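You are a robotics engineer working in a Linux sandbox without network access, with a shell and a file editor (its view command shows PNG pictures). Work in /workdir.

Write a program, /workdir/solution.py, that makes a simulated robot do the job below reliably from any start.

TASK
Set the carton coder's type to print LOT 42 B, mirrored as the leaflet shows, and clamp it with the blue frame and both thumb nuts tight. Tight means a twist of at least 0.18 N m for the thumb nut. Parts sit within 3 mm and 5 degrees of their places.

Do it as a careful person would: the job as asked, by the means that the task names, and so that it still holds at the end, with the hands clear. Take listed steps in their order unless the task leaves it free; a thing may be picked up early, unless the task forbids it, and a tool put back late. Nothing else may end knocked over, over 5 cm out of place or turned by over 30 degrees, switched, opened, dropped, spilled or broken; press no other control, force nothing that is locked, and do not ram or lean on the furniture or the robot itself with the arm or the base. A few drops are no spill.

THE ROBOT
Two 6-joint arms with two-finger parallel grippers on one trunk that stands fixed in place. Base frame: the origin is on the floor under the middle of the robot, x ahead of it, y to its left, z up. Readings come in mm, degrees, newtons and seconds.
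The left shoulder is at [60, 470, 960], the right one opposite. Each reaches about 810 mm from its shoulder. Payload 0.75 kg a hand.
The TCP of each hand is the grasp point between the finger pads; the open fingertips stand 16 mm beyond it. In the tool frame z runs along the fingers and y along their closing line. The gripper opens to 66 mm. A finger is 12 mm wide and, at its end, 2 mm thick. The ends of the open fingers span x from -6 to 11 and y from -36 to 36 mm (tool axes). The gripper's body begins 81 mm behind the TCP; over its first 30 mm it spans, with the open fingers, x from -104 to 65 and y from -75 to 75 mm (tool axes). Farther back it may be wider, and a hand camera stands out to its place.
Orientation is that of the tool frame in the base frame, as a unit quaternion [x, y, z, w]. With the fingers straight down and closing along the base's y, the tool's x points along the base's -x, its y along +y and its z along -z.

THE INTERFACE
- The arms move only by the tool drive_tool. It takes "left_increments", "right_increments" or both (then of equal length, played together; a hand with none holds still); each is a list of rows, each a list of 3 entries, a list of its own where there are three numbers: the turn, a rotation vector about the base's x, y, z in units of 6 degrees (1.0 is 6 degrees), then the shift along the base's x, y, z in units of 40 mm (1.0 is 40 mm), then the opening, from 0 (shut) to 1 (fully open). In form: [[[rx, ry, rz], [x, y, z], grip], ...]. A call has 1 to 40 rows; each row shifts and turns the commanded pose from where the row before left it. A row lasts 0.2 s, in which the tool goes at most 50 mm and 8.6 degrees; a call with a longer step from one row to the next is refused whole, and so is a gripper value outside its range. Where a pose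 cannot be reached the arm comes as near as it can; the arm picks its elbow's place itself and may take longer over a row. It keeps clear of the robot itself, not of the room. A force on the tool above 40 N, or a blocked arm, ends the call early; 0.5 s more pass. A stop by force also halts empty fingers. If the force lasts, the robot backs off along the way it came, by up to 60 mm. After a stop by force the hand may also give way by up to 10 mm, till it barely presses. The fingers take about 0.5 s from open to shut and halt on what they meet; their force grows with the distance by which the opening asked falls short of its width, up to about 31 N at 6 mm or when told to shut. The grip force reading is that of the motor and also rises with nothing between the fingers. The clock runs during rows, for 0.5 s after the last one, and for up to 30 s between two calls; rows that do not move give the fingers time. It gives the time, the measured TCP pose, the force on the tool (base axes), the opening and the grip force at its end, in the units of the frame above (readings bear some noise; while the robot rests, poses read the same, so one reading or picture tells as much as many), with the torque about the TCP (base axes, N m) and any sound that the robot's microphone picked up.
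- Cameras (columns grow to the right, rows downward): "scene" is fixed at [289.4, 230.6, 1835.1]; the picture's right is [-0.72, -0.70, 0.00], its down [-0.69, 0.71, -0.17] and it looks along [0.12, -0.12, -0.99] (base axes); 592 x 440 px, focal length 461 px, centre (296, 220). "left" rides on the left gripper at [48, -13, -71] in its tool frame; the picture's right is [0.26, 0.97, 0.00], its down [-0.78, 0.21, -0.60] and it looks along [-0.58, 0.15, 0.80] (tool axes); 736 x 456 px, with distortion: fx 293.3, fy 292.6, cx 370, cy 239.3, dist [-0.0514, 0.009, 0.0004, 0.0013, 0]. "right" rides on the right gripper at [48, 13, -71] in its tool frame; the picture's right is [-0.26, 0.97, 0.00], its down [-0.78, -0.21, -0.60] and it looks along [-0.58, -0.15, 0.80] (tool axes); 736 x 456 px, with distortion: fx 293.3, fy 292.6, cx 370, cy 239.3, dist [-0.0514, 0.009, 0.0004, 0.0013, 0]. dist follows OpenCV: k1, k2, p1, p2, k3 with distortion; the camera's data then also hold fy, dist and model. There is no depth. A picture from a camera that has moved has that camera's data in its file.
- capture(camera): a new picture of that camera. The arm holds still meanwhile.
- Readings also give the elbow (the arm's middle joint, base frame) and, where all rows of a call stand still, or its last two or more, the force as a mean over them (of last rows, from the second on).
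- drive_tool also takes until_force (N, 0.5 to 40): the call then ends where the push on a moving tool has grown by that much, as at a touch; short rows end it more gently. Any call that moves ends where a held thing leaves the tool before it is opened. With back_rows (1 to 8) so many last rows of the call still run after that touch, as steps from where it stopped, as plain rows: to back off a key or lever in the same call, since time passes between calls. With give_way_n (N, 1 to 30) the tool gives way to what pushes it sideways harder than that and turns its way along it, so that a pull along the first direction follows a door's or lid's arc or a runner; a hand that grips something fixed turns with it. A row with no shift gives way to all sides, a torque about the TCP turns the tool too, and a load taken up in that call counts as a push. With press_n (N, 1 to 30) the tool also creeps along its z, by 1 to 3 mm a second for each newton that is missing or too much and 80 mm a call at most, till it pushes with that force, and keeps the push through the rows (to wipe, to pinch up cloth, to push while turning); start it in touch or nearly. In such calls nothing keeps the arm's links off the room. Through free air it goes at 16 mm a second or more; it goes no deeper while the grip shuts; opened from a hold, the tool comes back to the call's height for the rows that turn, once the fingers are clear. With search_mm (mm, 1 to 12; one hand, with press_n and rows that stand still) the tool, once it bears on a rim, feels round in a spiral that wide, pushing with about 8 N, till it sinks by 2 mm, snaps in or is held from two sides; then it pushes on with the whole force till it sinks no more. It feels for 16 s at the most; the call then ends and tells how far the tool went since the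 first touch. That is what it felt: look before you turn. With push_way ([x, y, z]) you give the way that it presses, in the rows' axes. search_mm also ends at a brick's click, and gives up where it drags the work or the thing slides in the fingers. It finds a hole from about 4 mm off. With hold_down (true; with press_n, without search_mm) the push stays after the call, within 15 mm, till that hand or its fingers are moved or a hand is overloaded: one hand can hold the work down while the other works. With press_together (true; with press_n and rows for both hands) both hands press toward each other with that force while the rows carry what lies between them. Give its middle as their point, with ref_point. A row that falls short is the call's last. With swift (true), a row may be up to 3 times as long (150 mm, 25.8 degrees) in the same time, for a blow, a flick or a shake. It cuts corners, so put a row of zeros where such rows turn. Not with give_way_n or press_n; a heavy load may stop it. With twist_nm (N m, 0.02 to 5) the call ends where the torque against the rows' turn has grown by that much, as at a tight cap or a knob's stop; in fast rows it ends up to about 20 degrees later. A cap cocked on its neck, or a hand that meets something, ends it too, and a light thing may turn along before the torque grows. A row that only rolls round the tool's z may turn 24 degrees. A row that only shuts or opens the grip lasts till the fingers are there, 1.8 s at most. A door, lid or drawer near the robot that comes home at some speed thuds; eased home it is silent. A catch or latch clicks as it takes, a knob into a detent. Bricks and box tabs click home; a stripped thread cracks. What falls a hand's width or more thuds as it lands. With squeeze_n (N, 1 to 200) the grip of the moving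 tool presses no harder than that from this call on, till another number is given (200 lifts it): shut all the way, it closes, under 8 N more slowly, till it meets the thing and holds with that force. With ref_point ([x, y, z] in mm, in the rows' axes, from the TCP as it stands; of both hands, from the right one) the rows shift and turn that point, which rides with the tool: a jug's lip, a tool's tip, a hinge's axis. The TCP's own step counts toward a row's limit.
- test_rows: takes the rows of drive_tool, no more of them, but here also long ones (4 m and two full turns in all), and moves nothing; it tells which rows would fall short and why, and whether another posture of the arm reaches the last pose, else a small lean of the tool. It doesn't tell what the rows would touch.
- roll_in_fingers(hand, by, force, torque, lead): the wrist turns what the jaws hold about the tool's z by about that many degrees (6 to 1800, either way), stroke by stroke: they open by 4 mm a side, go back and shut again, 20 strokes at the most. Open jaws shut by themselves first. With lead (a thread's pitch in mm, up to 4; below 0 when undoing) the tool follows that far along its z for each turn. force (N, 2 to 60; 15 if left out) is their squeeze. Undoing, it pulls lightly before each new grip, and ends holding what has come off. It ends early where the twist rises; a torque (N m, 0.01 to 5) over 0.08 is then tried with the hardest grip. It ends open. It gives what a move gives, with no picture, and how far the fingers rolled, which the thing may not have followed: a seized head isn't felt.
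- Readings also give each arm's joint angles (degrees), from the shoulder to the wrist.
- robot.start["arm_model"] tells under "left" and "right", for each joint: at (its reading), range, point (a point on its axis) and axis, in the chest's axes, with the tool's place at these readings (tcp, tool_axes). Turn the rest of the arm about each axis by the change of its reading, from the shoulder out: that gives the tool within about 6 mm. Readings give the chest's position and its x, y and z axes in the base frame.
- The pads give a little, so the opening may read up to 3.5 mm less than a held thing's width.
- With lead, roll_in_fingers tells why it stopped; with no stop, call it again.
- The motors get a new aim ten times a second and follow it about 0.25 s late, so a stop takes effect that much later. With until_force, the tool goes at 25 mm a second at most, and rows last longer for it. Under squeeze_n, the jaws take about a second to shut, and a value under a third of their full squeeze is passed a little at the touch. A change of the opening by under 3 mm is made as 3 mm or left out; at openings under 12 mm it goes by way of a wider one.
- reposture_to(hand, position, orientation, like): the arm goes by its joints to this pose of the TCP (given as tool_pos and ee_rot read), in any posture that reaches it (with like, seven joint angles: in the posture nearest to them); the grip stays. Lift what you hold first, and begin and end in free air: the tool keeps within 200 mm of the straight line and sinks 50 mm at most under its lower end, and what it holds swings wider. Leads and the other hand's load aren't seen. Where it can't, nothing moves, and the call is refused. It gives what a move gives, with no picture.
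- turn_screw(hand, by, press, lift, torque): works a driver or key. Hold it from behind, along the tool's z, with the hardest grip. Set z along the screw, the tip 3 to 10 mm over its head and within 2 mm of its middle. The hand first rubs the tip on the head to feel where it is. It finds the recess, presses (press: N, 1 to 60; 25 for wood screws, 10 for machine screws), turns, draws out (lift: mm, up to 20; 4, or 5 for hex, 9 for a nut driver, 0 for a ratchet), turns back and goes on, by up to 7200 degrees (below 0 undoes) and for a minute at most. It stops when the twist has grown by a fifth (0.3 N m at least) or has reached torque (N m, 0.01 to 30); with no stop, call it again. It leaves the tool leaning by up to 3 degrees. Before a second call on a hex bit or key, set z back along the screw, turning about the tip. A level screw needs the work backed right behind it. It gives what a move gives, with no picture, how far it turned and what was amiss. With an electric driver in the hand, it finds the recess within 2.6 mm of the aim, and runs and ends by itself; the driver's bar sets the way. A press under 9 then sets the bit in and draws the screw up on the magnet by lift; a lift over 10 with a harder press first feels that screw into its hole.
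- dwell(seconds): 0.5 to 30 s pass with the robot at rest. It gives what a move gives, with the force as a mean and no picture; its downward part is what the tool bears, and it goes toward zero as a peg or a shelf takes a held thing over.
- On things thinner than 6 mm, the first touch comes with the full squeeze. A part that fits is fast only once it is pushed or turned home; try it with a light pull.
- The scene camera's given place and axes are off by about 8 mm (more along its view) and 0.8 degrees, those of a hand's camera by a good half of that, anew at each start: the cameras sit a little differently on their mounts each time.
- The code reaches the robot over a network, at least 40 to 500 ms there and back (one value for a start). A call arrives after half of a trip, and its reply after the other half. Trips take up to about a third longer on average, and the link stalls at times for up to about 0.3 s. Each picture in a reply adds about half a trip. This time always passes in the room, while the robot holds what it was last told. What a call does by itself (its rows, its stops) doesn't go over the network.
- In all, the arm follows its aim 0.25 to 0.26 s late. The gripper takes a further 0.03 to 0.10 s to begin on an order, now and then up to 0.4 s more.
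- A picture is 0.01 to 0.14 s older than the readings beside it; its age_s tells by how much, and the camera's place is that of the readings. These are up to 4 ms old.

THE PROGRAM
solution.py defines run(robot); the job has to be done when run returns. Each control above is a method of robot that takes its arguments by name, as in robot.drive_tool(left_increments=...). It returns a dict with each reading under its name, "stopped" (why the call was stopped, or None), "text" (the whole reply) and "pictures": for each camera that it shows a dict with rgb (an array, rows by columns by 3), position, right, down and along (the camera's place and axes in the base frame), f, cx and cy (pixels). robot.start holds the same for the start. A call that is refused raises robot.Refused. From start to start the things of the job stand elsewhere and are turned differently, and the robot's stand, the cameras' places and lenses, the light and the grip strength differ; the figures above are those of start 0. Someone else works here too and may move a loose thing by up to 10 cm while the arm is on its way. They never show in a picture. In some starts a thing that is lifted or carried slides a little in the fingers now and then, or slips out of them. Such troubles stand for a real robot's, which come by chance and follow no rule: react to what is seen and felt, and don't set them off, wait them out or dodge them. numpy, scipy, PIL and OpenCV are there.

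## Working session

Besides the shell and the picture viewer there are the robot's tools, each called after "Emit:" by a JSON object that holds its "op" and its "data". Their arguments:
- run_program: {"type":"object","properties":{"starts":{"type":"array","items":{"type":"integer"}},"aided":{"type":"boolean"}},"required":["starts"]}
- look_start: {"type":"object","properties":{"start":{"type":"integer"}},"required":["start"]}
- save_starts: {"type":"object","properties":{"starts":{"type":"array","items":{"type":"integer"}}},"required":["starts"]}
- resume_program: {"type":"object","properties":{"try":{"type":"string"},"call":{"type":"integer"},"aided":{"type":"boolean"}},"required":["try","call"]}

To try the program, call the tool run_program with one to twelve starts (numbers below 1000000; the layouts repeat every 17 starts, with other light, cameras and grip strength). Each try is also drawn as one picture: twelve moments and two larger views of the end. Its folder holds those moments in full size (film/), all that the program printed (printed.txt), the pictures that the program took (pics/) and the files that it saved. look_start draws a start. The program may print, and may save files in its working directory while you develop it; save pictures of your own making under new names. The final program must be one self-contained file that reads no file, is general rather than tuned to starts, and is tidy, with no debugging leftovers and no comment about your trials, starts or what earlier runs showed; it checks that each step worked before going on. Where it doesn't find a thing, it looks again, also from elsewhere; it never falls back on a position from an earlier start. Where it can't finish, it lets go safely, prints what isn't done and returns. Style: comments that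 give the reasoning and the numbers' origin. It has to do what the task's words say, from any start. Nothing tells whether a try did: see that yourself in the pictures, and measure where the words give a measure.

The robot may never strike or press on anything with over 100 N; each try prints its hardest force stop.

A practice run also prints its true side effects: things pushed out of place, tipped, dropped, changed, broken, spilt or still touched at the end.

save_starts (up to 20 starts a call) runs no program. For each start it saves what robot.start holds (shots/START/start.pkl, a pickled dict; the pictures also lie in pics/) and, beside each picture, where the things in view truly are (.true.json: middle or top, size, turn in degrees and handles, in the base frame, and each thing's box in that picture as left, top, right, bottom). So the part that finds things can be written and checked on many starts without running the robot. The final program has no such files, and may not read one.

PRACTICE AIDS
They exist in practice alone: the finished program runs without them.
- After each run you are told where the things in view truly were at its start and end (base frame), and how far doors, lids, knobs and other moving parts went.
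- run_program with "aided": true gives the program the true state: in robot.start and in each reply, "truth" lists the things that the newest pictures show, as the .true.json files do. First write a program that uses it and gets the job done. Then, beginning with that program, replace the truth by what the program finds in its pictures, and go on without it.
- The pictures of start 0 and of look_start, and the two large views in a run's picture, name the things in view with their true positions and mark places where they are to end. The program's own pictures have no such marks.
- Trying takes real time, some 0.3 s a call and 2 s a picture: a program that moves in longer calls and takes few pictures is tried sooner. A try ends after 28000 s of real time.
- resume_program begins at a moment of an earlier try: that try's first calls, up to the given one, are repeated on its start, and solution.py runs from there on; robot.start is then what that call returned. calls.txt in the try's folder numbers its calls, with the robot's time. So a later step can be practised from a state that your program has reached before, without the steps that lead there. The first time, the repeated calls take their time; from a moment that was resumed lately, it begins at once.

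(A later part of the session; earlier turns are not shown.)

```bash
cd /workdir && ls && wc -l src/*.py solution.py && cat build.py && cat dev/hook.py
```

```text
build.py
dev
mont.py
o
pics
runs
shots
solution.py
src
start0
tmp
v
   134 src/a_geo.py
   215 src/b_vision.py
   312 src/c_parts.py
   294 src/d_arm.py
   402 src/e_bench.py
   198 src/f_hand.py
   265 src/g_job.py
  1838 solution.py
  3658 total
import glob,sys
# usage: build.py [dev tail file]   -> dev/lib.py (plain) and solution.py
src='\n\n'.join(open(f).read() for f in sorted(glob.glob('/workdir/src/*.py')))
open('/workdir/dev/lib.py','w').write(src+'\ndef note(*a): print(*a)\n')
if len(sys.argv)>1:
    tail='' if sys.argv[1]=='final' else '\n\n'+''.join(open(f).read() for f in sys.argv[1:] if f!='dev')+'\nimport sys;sys.path.insert(0,"/workdir/dev")\nimport hook\nrun=hook.wrap(run,globals())\n'
    if sys.argv[1]=='final': src=''.join(l for l in src.splitlines(True) if 'note(' not in l)
    open('/workdir/solution.py','w').write(src+tail)
"development only: logs every call, lets a log be replayed"
import pickle,time,numpy as np,sys
np.set_printoptions(suppress=True,precision=2,linewidth=200)
class Rec:
    def __init__(s,r):
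        s.r=r;s.Refused=r.Refused;s.start=r.start;s.f=open('log.pkl','wb');s.n=0;s.t=0;s.truth={};s.put('start',{},r.start)
    def put(s,name,k,r):
        import cv2
        if isinstance(r,dict):
            r=dict(r);s.t=r.get('time',s.t);s.last=r
            for t in r.get('truth',[]): s.truth[t['name']+(str(t['centre']) if 'nut' in t['name'] else '')]=t
            r['pictures']={c:dict(p,rgb=cv2.imencode('.png',np.asarray(p['rgb']),[16,1])[1]) for c,p in r.get('pictures',{}).items()}
        pickle.dump((name,k,r),s.f);s.f.flush()
    def __getattr__(s,name):
        def call(**k):
            s.n+=1
            try: r=getattr(s.r,name)(**k)
            except s.r.Refused as e: s.put(name,k,str(e));raise
            s.put(name,k,r)
            ex=[l for l in r['text'].split('\n') if not l.startswith(('left_','right_','chest','time','left joints','right joints','stops so'))]
            if name!='capture' and (ex or r['stopped']): s.note('REPLY',name,r['stopped'],ex)
            return r
        return call
def wrap(run,G):
    def run2(robot):
        rec=robot if hasattr(type(robot),'replay') else Rec(robot);out=open('out.txt','w')
        def note(*a):
            if isinstance(a[0],str) and a[0]=='STATE': save(G,a[1],'state%d.pkl'%rec.n);a=a[:1]+a[2:]
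            if isinstance(a[0],str) and a[0]=='PIC':
                import dbg,cv2,os
                if a[1]!='sight': pickle.dump((rec.n,a[1],{k:v for k,v in vars(a[2]).items() if k not in('arm','channels')},[(m.__self__.name,p) for m,p in a[5]],a[2].arm.tool,dict(rec.truth) if rec is not robot else 0),open('near.pkl','ab'))
                cv2.imwrite('v%04d%s.jpg'%(rec.n,a[1]),dbg.crop(a[2],a[3],a[4],400,a[5],'%d %s'%(rec.n,a[1]),.8));return
            if isinstance(a[0],str) and a[0]=='VIEWS':
                pickle.dump((rec.n,a[1],[{k:v for k,v in vars(p).items() if k not in('arm','channels')} for p in a[2]],*a[3:],dict(rec.truth) if rec is not robot else 0),open('views.pkl','ab'));return
            if isinstance(a[0],str) and a[0]=='TRU':
                j,arm,goal,hold=a[1:5];inv=np.linalg.inv
                a=(*a[5:],G['six'](inv(goal)@arm.tool@hold).round(1),arm.opening,[(G['apply'](inv(j.holder),t['centre']).round().tolist(),t.get('yaw'),t.get('tilt')) for t in rec.last.get('truth',[]) if 'nut' in t['name'] and np.linalg.norm(t['centre']-goal[:3,3])<50])
            print('[%d %.0fs]'%(rec.n,rec.t),*['%.2f'%x if isinstance(x,(float,np.floating)) else x for x in a],file=out,flush=True)
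        G['note']=rec.note=note;G['REC']=rec
        try: return run(rec)
        except Exception:
            import traceback;e=sys.exc_info();note('CRASH',repr(e[1]),'\n',[(f.name,f.lineno) for f in traceback.extract_tb(e[2])][1:])
            if rec is robot: raise End('crash') from e[1]
    return run2
def load(d):
    import cv2
    f=open(d+'/log.pkl','rb')
    while 1:
        try: name,k,r=pickle.load(f)
        except EOFError: return
        if isinstance(r,dict):
            for p in r['pictures'].values(): p['rgb']=cv2.imdecode(p['rgb'],1)
        yield name,k,r
class End(BaseException): pass
class Replay:
    replay=True
    class Refused(Exception): pass
    def __init__(s,d,stop=1e9): s.L=load(d);s.last=s.start=next(s.L)[2];s.n=0;s.t=0;s.stop=stop
    def __getattr__(s,name):
        def call(**k):
            e=next(s.L,None);s.n+=1
            if e is None or e[0]!=name or s.n>s.stop: raise End((s.n,name))
            if isinstance(e[2],str): raise s.Refused(e[2])
            s.t=e[2].get('time',s.t);s.last=e[2];return e[2]
        return call
def save(G,obj,f):
    names={id(v):k for k,v in G.items() if isinstance(v,type) and v.__module__ not in('builtins',) and k!='Rotation' or k in('NUT','FRAME','REC')}
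    names.update({id(v):'B:'+k for k,v in G['BLOCKS'].items()})
    class P(pickle.Pickler):
        def persistent_id(s,o):
            if isinstance(o,G['Picture']): o.channels={}
            return names.get(id(o))
    P(open(f,'wb')).dump(obj)
def restore(G,run,n):
    import glob
    class U(pickle.Unpickler):
        def persistent_load(s,k): return G['BLOCKS'][k[2:]] if k.startswith('B:') else G.get(k)
    return U(open(sorted(glob.glob(f'/workdir/runs/*{run}'))[-1]+f'/state{n}.pkl','rb')).load()
```

```bash
cd /workdir && cat src/g_job.py
```

```text
# ---------------------------------------------------------------- the job

TWIST = 0.22                 # the task asks for 0.18 N m; a nut has to resist this six times
ROLLS = (0, -4, 4)           # blocks and frame have the play to go in leaning: 15 mm more reach
ORDER = [BLOCKS[name] for name in ROW] + [FRAME, NUT, NUT]


class Job(Handler):
    """The leaflet's steps: the four blocks, the frame, then each nut put on and tightened."""

    def __init__(self, robot):
        super().__init__(robot)
        self.tight = 0               # how many nuts are tight
        self.turned = 0              # how far the next one has been turned
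        self.focus = None            # the part being worked on

    def undone(self):
        return ([f"the {kind.name} is not in its place" for kind in ORDER[len(self.fitted):]]
                + ["a nut is not tight"] * (2 - self.tight))

    def work(self):
        """Take step after step.  After a trouble, free the hands, look again and go on."""
        troubles, upset = 0, False
        while self.undone():
            note("STATE", self, len(self.fitted), upset)
            try:
                if upset:
                    self.recover()
                upset = False
                self.next_step()
            except Trouble as trouble:
                note("TROUBLE", trouble)
                troubles, upset = troubles + 1, True
                if troubles > 12:
                    raise
                print(f"Trying again: {trouble}")

    def next_step(self):
        if sum(part.kind is NUT for part in self.fitted) > self.tight:
            self.tighten(self.fitted[-1])
        else:
            kind = ORDER[len(self.fitted)]
            self.focus = self.wanted(kind)
            {FRAME: self.set_frame, NUT: self.set_nut}.get(kind, self.set_block)(self.focus)

    def wanted(self, kind):
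        """The loose part of this kind, looking for it again if it is not known."""
        if not any(part.kind is kind for part in self.parts):
            self.survey()
        known = [part for part in self.parts if part.kind is kind]
        if not known:
            raise Trouble(f"the {kind.name} is not to be seen")
        return max(known, key=lambda part: part.score)

    def recover(self):
        """Free the hands and look at what is now where the trouble was."""
        self.failures += [arm.tool for arm in self.workers]
        self.free_hands()
        if self.focus in self.fitted:
            self.inspect(self.focus, [])
        elif self.focus:
            self.survey(self.focus.middle)
            self.focus = None

    # ---- putting parts in their places

    def sight_holder(self, arm, picture):
        """Where this picture has the holder: the calibration's last error drops out."""
        for part in self.fitted + [Part(arm.held.kind, arm.tool @ arm.hold, 1)]:
            for solid in part.kind.solids:
                picture.hide(apply(part.pose, solid), 4)
        found = fit(pocket_edges, self.holder, [picture], (2, 2, 1.5, 0.4, 0.4, 0.6), (8, 5, 3, 2))
        note("PIC", "sight", picture, arm.tool[:3, 3], 65, [(pocket_edges, found.pose)])
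        note("sight", found.share, found.count, six(inv(self.holder) @ found.pose))
        return found.pose if found.count > 15 else self.holder

    def hover(self, arm, place):
        """Bring the held part to a pose in the holder's frame and see how things really stand."""
        self.travel(arm, self.holder @ place @ inv(arm.hold))
        picture = arm.look()
        self.check_hold(arm, picture)
        return self.sight_holder(arm, picture)

    @staticmethod
    def seat(arm, goal, depth):
        """Lower the held part by `depth` to its goal; if it lands on a rim, stir it till it drops.

        The arm gives 4 mm a newton, so aiming a few millimetres too deep is a light push.
        """
        def height():
            note("seat", six(inv(goal) @ arm.tool @ arm.hold), arm.opening)
            return (arm.tool @ arm.hold)[2, 3] - goal[2, 3]

        arm.line(raised(goal, depth + 4) @ inv(arm.hold), 0.3, free=False)
        arm.line(raised(goal, depth - 8) @ inv(arm.hold), 0.1, free=False)
        for radius in (2.5, 4, 5.5):
            level = height()
            if level < depth - 3.5:
                break
            t = np.linspace(0, 1, 60)
            size = np.minimum(1, 6 * np.minimum(t, 1 - t))
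            poses = [goal @ pose(r * np.cos(a), r * np.sin(a), level - 6, rz=0.4 * r * np.sin(2.5 * a))
                     for r, a in zip(radius * size, 4 * np.pi * t)]
            arm.follow(inverse(arm.side, np.array(poses) @ inv(arm.hold)), 0.06, free=False)
        else:
            if height() > depth - 3.5:
                return False
        arm.line(raised(goal, -6) @ inv(arm.hold), 0.15, free=False)
        return height() < 2.5

    def bring(self, part, places, tolls=0):
        """Fetch a part for the handiest of these places (holder frame): the arm, and which one."""
        costs = self.grip_costs(part, self.holder @ places) + tolls
        arm = self.fetch(part, costs.min(0))
        note("STATE", self, part.kind.name)
        return arm, costs[:, self.workers.index(arm), arm.grip_index].argmin()

    def set_block(self, part):
        """Stand a block in the pocket 4 mm behind the row and slide it up toward the handle.

        Where the arm is short of reach, the block stays at a stop that leaves 23 mm for the
        next one, which then pushes it on.
        """
        half = part.kind.length / 2
        row = [(other, (inv(self.holder) @ other.pose)[0, 3]) for other in self.fitted]
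        home = POCKET_END - sum(other.kind.length for other in self.fitted) - half
        touch = min([home] + [x - other.kind.length / 2 - half for other, x in row])
        stops, rolls = np.array([(stop, roll) for stop in (home, min(home, 23 + half - POCKET_END))
                                 for roll in ROLLS]).T
        entries = np.array([pose(min(stop, touch) - 4, 0, FLOOR, rx=roll) for stop, roll in zip(stops, rolls)])
        ends = np.array([pose(stop + 4, 0, FLOOR, rx=roll) for stop, roll in zip(stops, rolls)])
        tolls = (np.stack([strain(arm, self.holder @ ends[:, None] @ part.kind.grips) for arm in self.workers], 1)
                 + (0.3 * (stops < home) + abs(rolls) / 5)[:, None, None]
                 + np.where(part.kind.widths == 18, 0, np.inf))      # by the flanks: the ends must be free
        arm, choice = self.bring(part, entries, tolls)
        entry, stop = entries[choice], stops[choice]
        snug = entry[0, 3] - half < 1 - POCKET_END       # the last block goes down along its neighbour
        note("entry", entry[0, 3], stop, home, rolls[choice], snug)
        for _ in range(3):
            holder = self.hover(arm, raised(entry, FACE_Z + 6))
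            arm.line(holder @ raised(entry, RIM - FLOOR + 6) @ inv(arm.hold), 0.3)
            if self.seat(arm, holder @ entry @ pose(4.5 * snug), RIM - FLOOR):
                break
        else:
            raise Trouble(f"the {part.kind.name} does not go into the pocket")
        for beyond in (4, 8):
            level = (inv(holder) @ arm.tool @ arm.hold)[2, 3]
            arm.line(holder @ pose(stop + beyond, 0, level - 2, rx=rolls[choice]) @ inv(arm.hold), 0.1, free=False)
            reached = min((inv(holder) @ arm.tool @ arm.hold)[0, 3], home)
            note("pushed", six(inv(holder @ pose(stop, 0, FLOOR)) @ arm.tool @ arm.hold))
            if reached > stop - 1:
                break
        front = reached + half
        for other, x in reversed(row):
            other.pose = self.holder @ pose(max(x, front + other.kind.length / 2), 0, FLOOR)
            front += other.kind.length
        self.leave(arm, pose(reached, 0, FLOOR))

    def set_frame(self, part):
        places = np.array([pose(0, 0, FLOOR + FOOT, rz=yaw) @ pose(rx=roll) for yaw in (0, 180) for roll in ROLLS])
        # Raised, because the fingertips are meant to come down on the holder's rim.
        arm, choice = self.bring(part, raised(places, 4), lean(places)[:, None, None] / 5)
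        self.slip_over_studs(arm, places[choice])

    def set_nut(self, part):
        x = -STUD_X if self.tight else STUD_X
        places = np.array([pose(x, 0, THREAD_START, rz=yaw) for yaw in range(0, 360, 15)])
        arm, choice = self.bring(part, places)
        self.turned = 0
        self.slip_over_studs(arm, places[choice])

    def slip_over_studs(self, arm, place):
        depth = STUD_TOP - place[2, 3]
        for _ in range(3):
            if self.seat(arm, self.hover(arm, raised(place, depth + 11)) @ place, depth):
                return self.leave(arm, pose(*place[:3, 3], rz=heading(place[:, 0])))
        raise Trouble(f"the {arm.held.kind.name} does not go over the stud")

    def leave(self, arm, place):
        part = arm.held
        self.parts.remove(part)
        self.fitted.append(part)
        self.let_go(arm, self.holder @ place)
        self.inspect(part, [arm.look()])

    def inspect(self, part, pictures):
        """Check from two sides that a part sits within the task's limits; if not, strike it off."""
        views = self.close_ups(part.pose[:3, 3], part.kind.size - 6, pictures)
        found = fit(part.kind.marks, part.pose, views, (3, 3, 3, 2, 2, 4), (8, 4, 2))
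        off = six(inv(part.pose) @ found.pose)
        for view in views: note("PIC", "check%d" % views.index(view), view, part.middle, 40 + 50 * (part.kind is FRAME), [(part.kind.marks, found.pose)])
        note("inspect", part.kind.name, found.share, found.count, off)
        if found.share < 0.5 or norm(off[:3]) > 3 or norm(off[3:]) > 5:
            self.fitted.remove(part)
            self.parts.append(part)
            raise Trouble(f"the {part.kind.name} does not sit in its place")

    # ---- tightening

    def plan_strokes(self, nut):
        """The arm, grip, first heading and length of stroke that turn a nut with most ease."""
        yaws, spans = np.arange(0, -360, -15), (2, 3, 4, 6, 8, 12)
        low = np.r_[nut.pose[:2, 3], self.table + THREAD_END]
        costs = self.grip_costs(nut, np.array([pose(*low, rz=yaw) for yaw in yaws]))[..., :len(TILTS)]
        strokes = np.array([np.max([np.roll(costs, -k, 0) for k in range(span + 1)], 0) + 3 / span
                            for span in spans]) + (TILTS / 40) ** 2
        if np.isinf(strokes.min()):
            raise Trouble("no hand can turn the nut")
        span, first, a, g = np.unravel_index(strokes.argmin(), strokes.shape)
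        note("strokes", self.workers[a].side, TILTS[g], 15 * spans[span], strokes.min())
        return self.workers[a], NUT.grips[g], yaws[first], 15 * spans[span]

    def tighten(self, nut):
        """Run a nut down stroke by stroke, round the stud's axis, and wring it tight.

        The fingers slip on the knurls at about 0.3 N m.  Slipping far would roll them off
        the nut, so the strokes are short for the last of the thread's six turns.
        """
        def place(angle, press=0.0):
            z = max(THREAD_START - self.turned / 360, THREAD_END) - press        # 1 mm a turn
            return pose(*nut.pose[:2, 3], self.table + z, rz=yaw - angle)

        def arc(start, end, press):
            tools = np.array([place(angle, press) for angle in np.linspace(start, end, 25)]) @ grip
            return np.vstack([arm.joints, inverse(arm.side, tools)])

        arm, grip, yaw, longest = self.plan_strokes(nut)
        arm.grip = 1.0
        self.travel(arm, raised(place(0), HOVER + 10) @ grip)
        self.measure(nut, arm.look(), 3)
        arm.grip = (NUT.width + PLAY) / FULL_OPENING
        arm.settle(place(0) @ grip, 1.6)
        resisted = []
        while sum(resisted[-9:]) < 6 and self.turned < 7.2 * 360:
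            stroke = 25 if any(resisted[-3:]) else np.clip(5.3 * 360 - self.turned, 25, longest)
            arm.shut_on(NUT.name, NUT.width)
            try:
                arm.follow(arc(0, stroke, 4), 1 if stroke > 25 else 0.5, free=False, twist_nm=TWIST)
                resisted.append(False)
            except Resisted:
                stroke = stroke / 2 - six(inv(place(stroke / 2)) @ arm.tool @ inv(grip))[5]
                resisted.append(True)
            self.turned += stroke
            nut.pose = place(0)
            note("TRU", self, arm, place(stroke), inv(grip), self.turned, int(resisted[-1]))
            arm.set_opening(NUT.width + PLAY)
            arm.follow(arc(stroke, 0, 0))
        arm.line(raised(arm.tool, HOVER), 0.3)
        nut.pose[2, 3] = self.table + THREAD_END
        self.inspect(nut, [arm.look()])
        if not any(resisted[-9:]):
            print("The nut is down and the fingers slip on it, but its twist was not measured.")
        self.tight += 1


def run(robot):
    job = Job(robot)
    try:
        job.find_holder()
        job.survey(pictures=[picture for picture, _, _ in job.sightings])
        job.work()
    except Trouble as trouble:
        print(f"Giving up: {trouble}.  Not done: {', '.join(job.undone())}.")
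    note("STATE", job, "end", job.undone())
    job.withdraw()
```

```bash
cd /workdir && cat src/f_hand.py
```

```text
# ---------------------------------------------------------------- picking and carrying

HOVER = 32.0         # height of a last look: the fingertips just clear a standing block
PLAY = 13.0          # the jaws open by this much more than the part is wide
EMPTY = 8.0          # jaws that shut farther hold nothing: the narrowest part is 12 mm
REGRIP = 2.0         # what putting a part down and taking it anew costs, in units of strain


class Handler(Bench):
    """Picks parts up and carries them, putting them down on the way where one grip won't do."""

    def __init__(self, robot):
        super().__init__(robot)
        self.failures = []           # tool poses at which something went wrong

    def grip_costs(self, part, poses):
        """How awkward each grip is with the part at each pose: an array (poses, arms, grips)."""
        tools = poses[:, None] @ part.kind.grips
        slant = 180 - lean(tools)
        costs = np.stack([strain(arm, tools) + strain(arm, raised(tools, HOVER)) + (slant / 55) ** 2
                          for arm in self.workers], 1)
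        possible = np.isfinite(costs).any(1) & (slant < 61) & (abs(tools[..., 2, 1]) < 0.4)
        gaps = np.full(possible.shape, -np.inf)
        for width in set(part.kind.widths):
            these = possible & (part.kind.widths == width)
            gaps[these] = clearance(tools[these], width + PLAY, self.obstacles(without=[part]))
        crowding = np.where(gaps > 0, 2 * (1 - gaps.clip(0, 6) / 6) ** 2, np.inf)
        for failure in self.failures:        # whatever the cause was, another grip may avoid it
            near = norm((tools - failure)[..., :2, 3], axis=-1) < 20
            crowding += 1.5 * (near & (norm((tools - failure)[..., :3, :3], axis=(-2, -1)) < 0.5))
        return costs + (crowding + 1.5 * part.kind.shallow)[:, None]

    def resting_places(self, part):
        """Poses in which the part could be put down on bare table, in front of the pen's row."""
        rests = part.kind.rests[:1] if lean(part.pose) < 30 else part.kind.rests
        local = np.array([pose(x, y, rz=yaw) @ rest for x in range(-360, 181, 45) for y in range(-185, 86, 45)
                          for rest in rests
                          for yaw in ([0] if part.kind is NUT and abs(rest[2, 2]) > 0.9 else range(0, 360, 30))])
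        corners = np.r_[part.kind.corners, [part.kind.middle]] @ np.swapaxes(local[:, :3, :3], 1, 2) + local[:, None, :3, 3]
        others = self.obstacles(without=[part])[1:]          # all but the table
        room = np.minimum(sample(self.room, (corners[..., :2] - WORK_AREA[0]) / 2),
                          distance(apply(self.holder, corners), others))
        return self.holder @ local[room.min(1) > 16]

    def plan(self, part, final):
        """The cheapest way to get the part into one of the final grips (costs by arm and grip).

        Returns the arm, its grip, and the tool pose to put the part down at, or None if
        that grip is a final one.
        """
        taking = self.grip_costs(part, part.pose[None])[0]
        for a, arm in enumerate(self.workers):
            if arm.held:
                taking[:] = np.inf
                taking[a, arm.grip_index] = 0
        onward = final
        if (taking + final).min() > REGRIP:
            places = self.resting_places(part)
            there = self.grip_costs(part, places)
            # A part that is let go leaning by up to 22 degrees falls onto its rest by itself.
            order = np.arange(len(part.kind.grips))
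            nearby = (order + np.arange(-3, 4)[:, None]).clip(0, order[-1])
            leaning = there[..., nearby] + 0.15 * np.arange(-3, 4)[:, None] ** 2
            for _ in range(3):
                rest = (there + onward).min((1, 2), initial=np.inf)
                detours = leaning.min(2) + REGRIP + rest[:, None, None]
                onward = np.minimum(final, detours.min(0, initial=np.inf))
        total = taking + onward
        a, g = np.unravel_index(total.argmin(), total.shape)
        note("plan", part.kind.name, self.workers[a].side, g // len(TILTS), TILTS[g % len(TILTS)], taking[a, g], onward[a, g], final.min())
        if np.isinf(total[a, g]):
            raise Trouble(f"no grip brings the {part.kind.name} to its place")
        if onward[a, g] == final[a, g]:
            return self.workers[a], g, None
        place = detours[:, a, g].argmin()
        return self.workers[a], g, places[place] @ part.kind.grips[nearby[leaning[place, a, :, g].argmin(), g]]

    def fetch(self, part, final):
        """Get the part into one of the final grips.  Returns the arm that holds it."""
        for _ in range(6):
            arm, grip, stopover = self.plan(part, final)
            if not arm.held:
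                self.pick(arm, part, grip)
            if stopover is None:
                return arm
            self.put_down(arm, stopover)
        raise Trouble(f"the {part.kind.name} does not come into a grip that fits it")

    def measure(self, part, picture, slack=8):
        """Update a part's pose from a near picture, which shows its place better than its lean."""
        _, pixel = likeness(part.kind, part.pose, picture, slack)
        guess = shifted(part.pose, picture.on_level(pixel, part.middle[2])[0] - part.middle)
        found = max((fit(part.kind.edges, m, [picture], (2, 2, 1, 1, 1, 3), (8, 4, 2)) for m in (guess, part.pose)),
                    key=lambda f: f.count)
        note("PIC", "measure", picture, part.middle, 40 + 50 * (part.kind is FRAME), [(part.kind.edges, found.pose)])
        note("measure", part.kind.name, found.share, found.count, six(inv(part.pose) @ found.pose))
        if found.share < 0.58 or found.count < 25:
            raise Trouble(f"the {part.kind.name} is not where it was")
        part.pose = found.pose
        rest = part.kind.settled(part.pose, self.table)
        if lean(inv(rest) @ part.pose) < 4.5:
            part.pose = shifted(rest, part.middle - apply(rest, part.kind.middle))

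    def pick(self, arm, part, index):
        grip, width = part.kind.grips[index], part.kind.widths[index]
        arm.grip = 1.0
        self.travel(arm, raised(part.pose @ grip, HOVER + 10))
        self.measure(part, arm.look())
        target = part.pose @ grip
        arm.grip = (width + PLAY) / FULL_OPENING
        arm.line(raised(target, 18))
        arm.settle(raised(target, 18), 2.5)
        arm.line(target, 0.2, free=part.kind is not FRAME)
        note("at grip", arm.miss(target))
        if part.kind is not FRAME:
            arm.settle(target, 1.6)
        arm.shut_on(part.kind.name, width)
        note("shut", arm.miss(target), arm.opening, width)
        # The jaws centre and square the part; along the pads it stays where it was.
        x, _, z, _, pitch, _ = six(pose(*-PAD) @ inv(arm.tool) @ target @ pose(*PAD))
        arm.held, arm.hold = part, pose(*PAD) @ pose(x, 0, z, ry=pitch) @ pose(*-PAD) @ inv(grip)
        arm.grip_index = index
        arm.line(raised(arm.tool, HOVER), 0.3)
        self.check_hold(arm, arm.look())

    @staticmethod
    def check_hold(arm, picture):
        """Measure how the part sits in the fingers, as it may have slid.

        A shift across the camera's line of sight (28 degrees off the fingers) shows plainly.
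        Depth and pitch do not, so they change only if that makes the fit clearly better.
        """
        def best_fit(depth, pitch):
            return max((fit(moved(kind.edges, local), pads, [picture], (1.5, 0.5, depth, 0.2, pitch, 0.2),
                            (10, 5, 3, 2), pads @ pose(slide)) for slide in (0, -4, 4)), key=lambda f: f.share)

        kind, pads = arm.held.kind, arm.tool @ pose(*PAD, ry=-28)
        local = inv(pads) @ arm.tool @ arm.hold
        found, free = best_fit(0.2, 0.2), best_fit(1, 2)
        note("hold", kind.name, found.share, six(inv(pads) @ found.pose)[[0, 2, 4]], free.share, six(inv(pads) @ free.pose)[[0, 2, 4]])
        if free.share > found.share + 0.12:
            found = free
        note("PIC", "hold", picture, pads[:3, 3], 30, [(kind.edges, found.pose @ local), (kind.edges, pads @ local)])
        if arm.opening < EMPTY or found.share < 0.45:
            raise Trouble(f"the {kind.name} is not in the fingers as it was gripped")
        arm.hold = inv(arm.tool) @ found.pose @ local

    @staticmethod
    def let_go(arm, rest):
        """Open and lift the hand; `rest` is the pose in which the part is expected to stay."""
        arm.relax()
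        arm.held.pose, arm.held = rest, None
        arm.set_opening(arm.opening + PLAY)
        arm.line(raised(arm.tool, HOVER), 0.3)

    def put_down(self, arm, tool, look=True):
        part = arm.held
        self.travel(arm, raised(tool, 36))
        if look:
            self.check_hold(arm, arm.look())
        tool = raised(tool, self.table - apply(tool @ arm.hold, part.kind.corners)[:, 2].min())
        arm.line(raised(tool, -4), 0.2, free=False)
        note("put down", arm.miss(tool))
        if look and arm.miss(tool)[2] > 6:        # something is there after all: strike the place off
            cell = (apply(inv(self.holder) @ tool, PAD)[:2] - WORK_AREA[0]) / 2
            cv2.circle(self.room, tuple(map(int, cell)), 25, 0, -1)
            arm.line(raised(arm.tool, HOVER), 0.3)
        else:
            self.let_go(arm, part.kind.settled(arm.tool @ arm.hold, self.table))

    def put_aside(self, arm):
        """Put the held part down on the nearest free place."""
        places = self.resting_places(arm.held)
        costs = self.grip_costs(arm.held, places)[:, self.workers.index(arm), arm.grip_index]
        costs += norm(places[:, :3, 3] - arm.tool[:3, 3], axis=1) / 200
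        if not np.isfinite(costs).any():
            raise Trouble(f"there is no room to put the {arm.held.kind.name} down")
        self.put_down(arm, places[costs.argmin()] @ arm.held.kind.grips[arm.grip_index], look=False)

    def free_hands(self):
        for arm in self.workers:
            if arm.held and arm.opening > EMPTY:
                self.put_aside(arm)
            elif arm.held:
                self.let_go(arm, arm.tool @ arm.hold)
            elif arm.tool[2, 3] < self.table + 100:
                arm.relax()
                arm.set_opening(arm.opening + (PLAY if arm.grip == 0 else 0))
                arm.line(raised(arm.tool, HOVER), 0.3)

    def withdraw(self):
        """End with both hands empty and well clear of the bench."""
        try:
            self.free_hands()
            for arm in self.workers:
                self.park(arm)
        except Trouble as trouble:
            print(f"The hands are not clear: {trouble}")
```

```bash
cd /workdir && cat src/e_bench.py
```

```text
# ---------------------------------------------------------------- the bench

# The nest is screwed to the bench, so these hold in the holder's frame.
WORK_AREA = np.array([(-405, -216), (330, 170)])     # from the bench's left and front edges on
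FIXTURES = [
    (pose(), box(-2000, 2000, -2000, 2000, -500, 0)),         # the table
    (pose(), box(-102, 102, -40, 40, 0, 4)),                  # the nest's plate
    (pose(), box(-90, -58, -28, 28, 0, 15)),                  # its corner stops
    (pose(), box(58, 90, -28, 28, 0, 15)),
    (pose(), box(-83, 83, -21, 21, 0, RIM)),                  # the holder
    (pose(), box(83, 175, -11, 11, 0, 24)),                   # its handle
    (pose(STUD_X), box(-3, 3, -3, 3, 0, STUD_TOP)),
    (pose(-STUD_X), box(-3, 3, -3, 3, 0, STUD_TOP)),
    (pose(363, 50, rz=-45), box(-215, 215, -100, 100, 0, 110)),    # the leaflet, leaning back
    (pose(363, 50, rz=-45), box(-215, 215, -60, 100, 0, 270)),
    (pose(), box(-150, 260, 200, 600, 0, 190)),               # the cartons at the back
]
TRUNK = obstacle(pose(), box(-300, 185, -700, 700, 0, 825))     # in the base frame
SURE = 0.7                   # a part that agrees this well with its pictures needs no second look
NOMINAL_TABLE = 750.0        # only for the first look; the true height comes from the calibration


def spot_holder(picture):
    """The best match for the holder (score, pose) in a picture laid flat on the table.

    It is a bright bar on a dark blue plate, with a black handle at one end.
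    """
    cell = 3.0
    x, y = np.meshgrid(np.arange(60, 900, cell), np.arange(-950, 950, cell))
    floor = np.dstack([x, y, np.full(x.shape, NOMINAL_TABLE + 10)])
    rgb = sample(picture.rgb, picture.project(floor)).astype(np.float32) + 10
    flat = np.dstack([np.log(rgb[..., 0]), np.log(rgb[..., 2] / rgb[..., 0]).clip(-0.2, 0.7)])
    seen = picture.sees(floor)
    flat[~seen] = np.median(flat[seen], axis=0) if seen.any() else 0
    found = []
    for yaw in range(0, 360, 6):
        model = np.zeros((127, 127, 2), np.float32)
        for at, half_x, half_y, shade in [(0, 102, 40, (-1, 0.5)), (0, 83, 21, (0.1, 0)),
                                          (138, 35, 10, (-1.3, 0))]:
            corners = apply(pose(rz=yaw) @ pose(at), rectangle(half_x, half_y, 0))[:, :2]
            cv2.fillConvexPoly(model, np.int32(corners / cell + 63.5), shade)
        near = cv2.dilate(np.float32(model[..., 0] != 0), np.ones((9, 9)))
        model = (model - model[near > 0].mean(0)) * near[..., None]
        total = sum(cv2.filter2D(flat[..., k], -1, model[..., k]) for k in range(2))
        variance = (cv2.filter2D((flat ** 2).sum(2), -1, near)
                    - (cv2.filter2D(flat, -1, near) ** 2).sum(2) / near.sum())
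        score = total / norm(model) / np.sqrt(variance.clip(0) + 0.02 * near.sum())
        _, best, _, (column, row) = cv2.minMaxLoc(score)
        found.append((best, pose(x[row, column], y[row, column], NOMINAL_TABLE, rz=yaw)))
    return max(found, key=lambda candidate: candidate[0])


def fit_holder(picture, guess, slack):
    """The holder's pose in one picture, from a guess that may be `slack` pixels off."""
    red = cv2.GaussianBlur(picture.channel("red"), (0, 0), 1.8)
    slope = np.dstack([cv2.Sobel(red, -1, 1, 0), cv2.Sobel(red, -1, 0, 1)]) / 8
    slope *= (picture.clear / (norm(slope, axis=2) + 5))[..., None]
    shifts = np.mgrid[-slack:slack + 1:2, -slack:slack + 1:2].reshape(2, -1).T
    eye, middle = picture.camera[:3, 3], picture.project(guess[:3, 3])
    starts = []
    for yaw in (-6, -4, -2, 0, 2, 4, 6):
        m, scores = guess @ pose(rz=yaw), 0
        for edges in holder_edges(apply(inv(m), eye)):
            pixels, normals = in_picture(picture, m, edges)
            scores = scores + (sample(slope, pixels + shifts[:, None]) * normals).sum((1, 2))
        swing = turn_onto(*picture.rays([middle, middle + shifts[scores.argmax()]]))
        starts.append((scores.max(), pose(*eye) @ swing @ pose(*-eye) @ m))
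    start = max(starts, key=lambda s: s[0])[1]
    # The long sides say nothing about the place along them, so try some.
    return max((fit(holder_edges, start @ pose(along), [picture], (10, 10, 15, 3, 3, 3), (8, 5, 3, 2))
                for along in (-8, 0, 8)), key=lambda f: f.share)


class Bench:
    """Both arms, what they know of the bench, and how they move and look about over it."""

    def __init__(self, robot):
        self.robot = robot
        self.arms = [Arm(robot, "left"), Arm(robot, "right")]
        self.workers = []            # the arms that reach the holder and are calibrated
        self.holder = None
        self.room = None             # over the work area: the distance to anything but bare table
        self.parts = []              # loose parts, the spare type too
        self.fitted = []             # parts that are in their places
        self.sightings = []          # (picture, holder pose in the camera frame, weights)

    @property
    def table(self):
        return self.holder[2, 3]

    def obstacles(self, without=()):
        parts = [part for part in self.parts + self.fitted if part not in without]
        return ([obstacle(self.holder @ m, corners) for m, corners in FIXTURES] + [TRUNK]
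                + [obstacle(part.pose, solid) for part in parts for solid in part.kind.solids])

    # ---- moving about

    @staticmethod
    def parking_pose(arm):
        """High in front of the arm's own shoulder, out of the other arm's way."""
        return shifted(DOWN, SHOULDER[arm.side] + (190, 0, 90))

    def park(self, arm):
        if not arm.parked:
            self.swing(arm, self.parking_pose(arm))
            arm.parked = True

    def swing(self, arm, target):
        """Go by the joints to a pose in free air, on the lowest arch that clears everything.

        Low, because a part that slips out of the fingers should not fall far.
        """
        strays = obstacle(raised(self.holder, 18), FIXTURES[0][1])     # a part may have been moved
        obstacles = self.obstacles(without=[arm.held]) + [strays]
        load = apply(arm.hold, arm.held.kind.corners) if arm.held else ()
        opening = max(arm.opening, arm.grip * FULL_OPENING)
        ends = np.array([arm.tool, target])
        for level in ends[:, 2, 3].min() + np.arange(0, 330, 10):
            first, last = (raised(end, max(level - end[2, 3], 0)) for end in ends)
            across = np.linspace(inverse(arm.side, first), inverse(arm.side, last), 60)
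            if clearance(forward(arm.side, across), opening, obstacles, load).min() > 20:
                break
        arm.follow(np.vstack([inverse(arm.side, between(arm.tool, first)), across,
                              inverse(arm.side, between(last, target))]))

    def travel(self, arm, target):
        for other in self.arms:
            if other is not arm:
                self.park(other)
        self.swing(arm, target)

    def viewpoints(self, arm, point, ranges):
        """Tool poses within reach, in free air, whose camera looks down on a point."""
        turns = np.array([pose(rz=azimuth) @ DOWN @ pose(ry=tilt) @ pose(rx=roll)
                          for azimuth in range(0, 360, 20) for tilt in (-20, 0, 20, 40)
                          for roll in (-22, 0, 22)])
        tools = []
        for length in ranges:
            for rise in (0.1, 0.4):          # between the fingertips, or in the free half above them
                ahead = apply(arm.mount, unit(np.array([0, -rise, 1])) * length)
                tools.append(shifted(turns, point - turns[:, :3, :3] @ ahead))
        tools = np.vstack(tools)
        steep = unit((tools @ arm.mount)[:, :3, 3] - point)[:, 2] > 0.7
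        tools = tools[steep & (strain(arm, tools) < 0.5)]
        return tools[clearance(tools, FULL_OPENING, self.obstacles()) > 28]

    def best_view(self, point, ranges, merit, arms=None):
        """Take the picture of a point with the highest `merit(arm, tools)`, less a toll on travel."""
        choices = []
        for arm in arms or self.workers:
            tools = self.viewpoints(arm, point, ranges)
            if len(tools):
                way = abs(inverse(arm.side, tools) - arm.joints).max(1)
                worth = merit(arm, tools) - way / 900 - 0.1 * arm.parked
                choices.append((worth.max(), arm, tools[worth.argmax()]))
        if not choices:
            return None
        _, arm, tool = max(choices, key=lambda choice: choice[0])
        arm.grip = 1.0
        try:
            self.travel(arm, tool)
        except Trouble as trouble:       # a picture from wherever the hand got to is still of use
            print(trouble)
        return arm.look()

    # ---- finding the holder and calibrating on it

    def wide_pictures(self):
        """The scene camera's picture; then, should that not do, a sweep with each hand."""
        yield Picture(self.robot.capture(camera="scene")["pictures"]["scene"])
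        for swing in (55, 25, -5, -35):
            for arm in self.arms:
                q = inverse(arm.side, shifted(self.parking_pose(arm), (120, 0, 20)))
                q[0] = swing if arm.side == "right" else -swing
                arm.command(forward(arm.side, q))
                picture = arm.look()
                self.start_parked(arm)
                yield picture

    def start_parked(self, arm):
        arm.command(self.parking_pose(arm))
        arm.parked = True

    def find_holder(self):
        for arm in self.arms:
            self.start_parked(arm)
        for picture in self.wide_pictures():
            score, guess = spot_holder(picture)
            arms = sorted(self.arms, key=lambda arm: norm(SHOULDER[arm.side] - guess[:3, 3]))
            if score > 0.35 and self.confirm_holder(arms[0], guess):
                self.workers = [arm for arm in arms if self.calibrate(arm)]
                if self.workers:
                    return
            self.start_parked(arms[0])
        raise Trouble("the type holder is not to be seen")

    def confirm_holder(self, arm, guess):
        """Check a guess by hand camera, from above the tallest thing on the bench (265 mm)."""
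        way = guess[:3, 3] - SHOULDER[arm.side]
        out = np.clip(norm(way[:2]) - 110, 200, 490)
        arm.command(pose(*SHOULDER[arm.side], rz=heading(way)) @ pose(out, 0, 100) @ DOWN)
        arm.parked = False
        score, self.holder = spot_holder(arm.look())
        return score > 0.45

    def calibrate(self, arm):
        """Look at the holder from very different postures and work out the arm's errors."""
        def merit(_, tools):
            if arm.window is None:           # the fingers need bright table behind them
                return -tools[:, 2, 2] - (tools @ arm.mount)[:, 2, 2]
            border = apply(self.holder, loop(rectangle(110, 45, 5), "", 30).points)
            q = inverse(arm.side, tools)[:, None]
            novelty = norm((q - np.array(postures or [arm.joints])) / (40, 30, 50, 50, 50, 170), axis=2).min(1)
            return novelty + 6 * arm.would_see(tools, border).mean(1).clip(0, 0.85)

        postures, good = [], 0
        while good < 7 and len(postures) < 5 + good:
            # Until the arm's errors are roughly known, it keeps its distance.
            picture = self.best_view(self.holder[:3, 3], [180, 250] if good else [280], merit, [arm])
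            if picture is None:
                break
            postures.append(arm.joints)
            if arm.window is None:
                if not arm.measure_mount():
                    continue
                picture = arm.look()
            found = fit_holder(picture, self.holder, 44 if good < 2 else 20)
            note("holder", arm.side, found.share, found.count, six(inv(self.holder) @ found.pose), arm.joints.round())
            if found.share > 0.7 and found.count > 70:
                self.add_sighting(picture, found)
                good += 1
        return good >= 4

    def add_sighting(self, picture, found):
        """Refit the joint offsets, camera mounts and holder pose to all views of the holder."""
        # Edges are good to 0.3 pixel; the arm repeats to about 0.25 mm and 0.1 degree.
        doubt = (inv(found.information / 0.3 ** 2 + 1e-4 * np.eye(6))
                 + np.diag([0.25] * 3 + [0.1] * 3) ** 2)
        self.sightings.append((picture, inv(picture.camera) @ found.pose, np.linalg.cholesky(inv(doubt)).T))
        arms = [arm for arm in self.arms if any(p.arm is arm for p, _, _ in self.sightings)]
        start = self.holder
        # The heavy joints read within a degree and the wrist within three; the fingers have
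        # already given the mount to about half a millimetre.
        likely = np.array([0.7, 0.7, 0.7, 2.5, 2.5, 2.5, 0.4, 0.4, 0.4, 0.25, 0.25, 0.25])

        def misfit(x):
            self.holder = start @ pose(*x[:3], rz=x[3])
            errors = []
            for arm, own in zip(arms, x[4:].reshape(-1, 12)):
                arm.offsets, arm.mount = own[:6], pose(*own[6:]) @ arm.finger_mount
                readings, seen, weights = map(np.array, zip(*(
                    (p.reading, m, w) for p, m, w in self.sightings if p.arm is arm)))
                off = inv(self.holder) @ forward(arm.side, readings + arm.offsets) @ arm.mount @ seen
                off = np.c_[off[:, :3, 3], np.degrees(Rotation.from_matrix(off[:, :3, :3]).as_rotvec())]
                errors += [np.einsum("nij,nj->ni", weights, off).ravel(), own / likely]
            return np.concatenate(errors)

        first = np.concatenate([np.zeros(4)] + [np.r_[arm.offsets, np.zeros(6)] for arm in arms])
        misfit(least_squares(misfit, first, loss="soft_l1", f_scale=2, max_nfev=30).x)
        for p, _, _ in self.sightings:
            p.camera = forward(p.arm.side, p.reading + p.arm.offsets) @ p.arm.mount

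    # ---- finding the loose parts

    def work_area(self, cell, z):
        """A grid of base-frame points over the free part of the bench."""
        x, y = np.meshgrid(*(np.arange(low, high, cell) for low, high in WORK_AREA.T))
        return apply(self.holder, np.dstack([x, y, np.full(x.shape, z)]))

    @staticmethod
    def overlooks(eyes, points, within):
        """Whether points are near enough to a camera, and less than 50 degrees off its plumb line."""
        way = eyes - points
        return (norm(way, axis=-1) < within) & (unit(way)[..., 2] > 0.64)

    def overview(self, points, pictures):
        """Add pictures until each of the points shows in two of them."""
        for _ in range(10):
            need = 2 - sum((p.sees(points) & self.overlooks(p.camera[:3, 3], points, 430)
                            for p in pictures), np.zeros(len(points)))
            wanted = points[need > 0]
            if len(wanted) <= 0.02 * len(points):
                break

            def coverage(arm, tools):
                eyes = (tools @ arm.mount)[:, None, :3, 3]
                share = (arm.would_see(tools, wanted) & self.overlooks(eyes, wanted, 430)).mean(1)
                for p in pictures:           # a second look is worth most from somewhere else
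                    share *= (norm(eyes[:, 0] - p.camera[:3, 3], axis=1) / 90).clip(0, 1)
                return share

            crowd = norm(wanted[:, None] - wanted, axis=2) < 170
            picture = self.best_view(wanted[crowd[crowd.sum(1).argmax()]].mean(0), [270], coverage)
            if picture is None:
                break
            pictures.append(picture)

    def colour_map(self, pictures, stuff, z):
        """How much of a colour the pictures agree on at height z, on a 2 mm grid."""
        grid = self.work_area(2, z)
        total, views = np.zeros((2,) + grid.shape[:2])
        for p in pictures:
            weight = p.sees(grid) & self.overlooks(p.camera[:3, 3], grid, 430)
            total += weight * sample(p.channel(stuff), p.project(grid))
            views += weight
        return grid, total / np.maximum(views, 1)

    def spots(self, pictures, stuff):
        """Places on the table where a part of this colour seems to be, the clearest first."""
        grid, colour = self.colour_map(pictures, stuff, 17)
        if stuff == "paint":
            count, labels, stats, _ = cv2.connectedComponentsWithStats(np.uint8(colour > 0.5))
            return [grid[labels == k].mean(0) - (0, 0, 5) for k in range(1, count)
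                    if stats[k, cv2.CC_STAT_AREA] > 400]
        blob = cv2.GaussianBlur(colour, (0, 0), 2.5)
        if stuff == "dark":          # only round spots, which leaves out the bench's edge and the nest
            wide = cv2.GaussianBlur(colour, (0, 0), 4, borderType=cv2.BORDER_REPLICATE)
            xx, yy, xy = (cv2.Sobel(wide, -1, *order) / 4 for order in ((2, 0), (0, 2), (1, 1)))
            blob = 45 * (-(xx + yy) / 2 - np.hypot((xx - yy) / 2, xy))      # 1 for a nut on its own
            blob *= distance(grid, [obstacle(self.holder @ m, c) for m, c in FIXTURES[2:]]) > 5
        peaks = (blob == cv2.dilate(blob, np.ones((9, 9)))) & (blob > 0.33)
        peaks[[0, -1]] = peaks[:, [0, -1]] = False
        return grid[peaks][np.argsort(-blob[peaks])] - (0, 0, 17)

    def close_ups(self, spot, size, pictures):
        """Two near pictures of a spot from different sides, taking new ones where needed."""
        around = spot + np.r_[circle(size, 0, count=8), circle(size, FACE_Z, count=8)]
        within = 215 + size
        chosen = []

        def apart(eyes):
            return np.all([unit(eyes - spot) @ unit(p.camera[:3, 3] - spot) < 0.93 for p in chosen], axis=0)

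        def merit(arm, tools):
            eyes = (tools @ arm.mount)[:, :3, 3]
            return (2 * arm.would_see(tools, around).mean(1) + apart(eyes)
                    + unit(eyes - spot)[:, 2].clip(0, 0.9) - norm(eyes - spot, axis=1) / 400)

        for p in sorted(pictures, key=lambda p: norm(p.camera[:3, 3] - spot)):
            eye = p.camera[:3, 3]
            if len(chosen) < 2 and self.overlooks(eye, spot, within) and apart(eye) and p.sees(around).mean() > 0.85:
                chosen.append(p)
        while len(chosen) < 2:
            picture = self.best_view(spot, [within - 60, within - 10], merit)
            if picture is None:
                break
            chosen.append(picture)
            pictures.append(picture)
        return chosen

    def examine(self, kinds, spot, pictures, known):
        """The part at a spot and the views that show it, or None where no camera gets near."""
        results = []
        for _ in range(2):
            views = self.close_ups(spot, kinds[0].size, pictures)
            if not views:
                break
            part = recognise(kinds, spot, views, known)
            note("spot", spot.round(), part.kind.name, part.score, part.middle, round(lean(part.pose)))
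            note("VIEWS", spot, views, kinds[0].stuff, self.holder)
            results.append((part, views))
            if part.score > SURE or part.score < 0.4 and part.kind is NUT:
                break
            # It may have been moved between the pictures, so take two new ones.
            spot, pictures = np.r_[part.middle[:2], spot[2]] if part.score > 0.4 else spot, []
        return max(results, key=lambda result: result[0].score, default=(None, None))

    def survey(self, around=None, pictures=()):
        """Find the loose parts afresh: on the whole bench, or within 135 mm of a point."""
        def inside(points):
            return np.full(np.shape(points)[:-1], True) if around is None else (
                norm((points - around)[..., :2], axis=-1) < 135)

        def missing(kinds, parts):
            return [kind for kind in kinds if sum(p.kind is kind for p in parts) < 1 + (kind is NUT)]

        pictures = list(pictures)
        points = self.work_area(35, 15).reshape(-1, 3)
        self.overview(points[inside(points) & (distance(points + (0, 0, 40), self.obstacles()) > 0)], pictures)
        known = self.fitted + [part for part in self.parts if not inside(part.middle)]
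        for kinds in [FRAME], list(BLOCKS.values()), [NUT]:
            seen = {}
            for spot in self.spots(pictures, kinds[0].stuff):
                others = known + list(seen)
                if not missing(kinds, known + [part for part in seen if part.score > SURE]):
                    break
                if inside(spot) and not any(part.covers(np.r_[spot[:2], part.middle[2]]) for part in others):
                    part, views = self.examine(missing(kinds, self.fitted), spot, pictures, others)
                    # Much else is black, but a doubtful block still counts as an obstacle.
                    if part and part.score > (0.6 if part.kind is NUT else 0.35):
                        seen[part] = views
            # There is one block of each kind, so a lying one is what the standing ones leave over.
            for part in sorted(seen, key=lambda part: 0.25 * (lean(part.pose) > 40) - part.score):
                left = missing(kinds, known)
                if left:
                    known.append(part if part.kind in left else
                                 recognise(left, np.r_[part.middle[:2], self.table], seen[part], known))
        self.parts = known[len(self.fitted):]
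        note("parts", *["%s %.2f %d," % (p.kind.name, p.score, lean(p.pose)) for p in self.parts])
        if around is None:
            bare = self.colour_map(pictures, "bare", 4)[1] > 0.6
            self.room = 2 * cv2.distanceTransform(np.pad(np.uint8(bare), 1), cv2.DIST_L2, 5)[1:-1, 1:-1]
```

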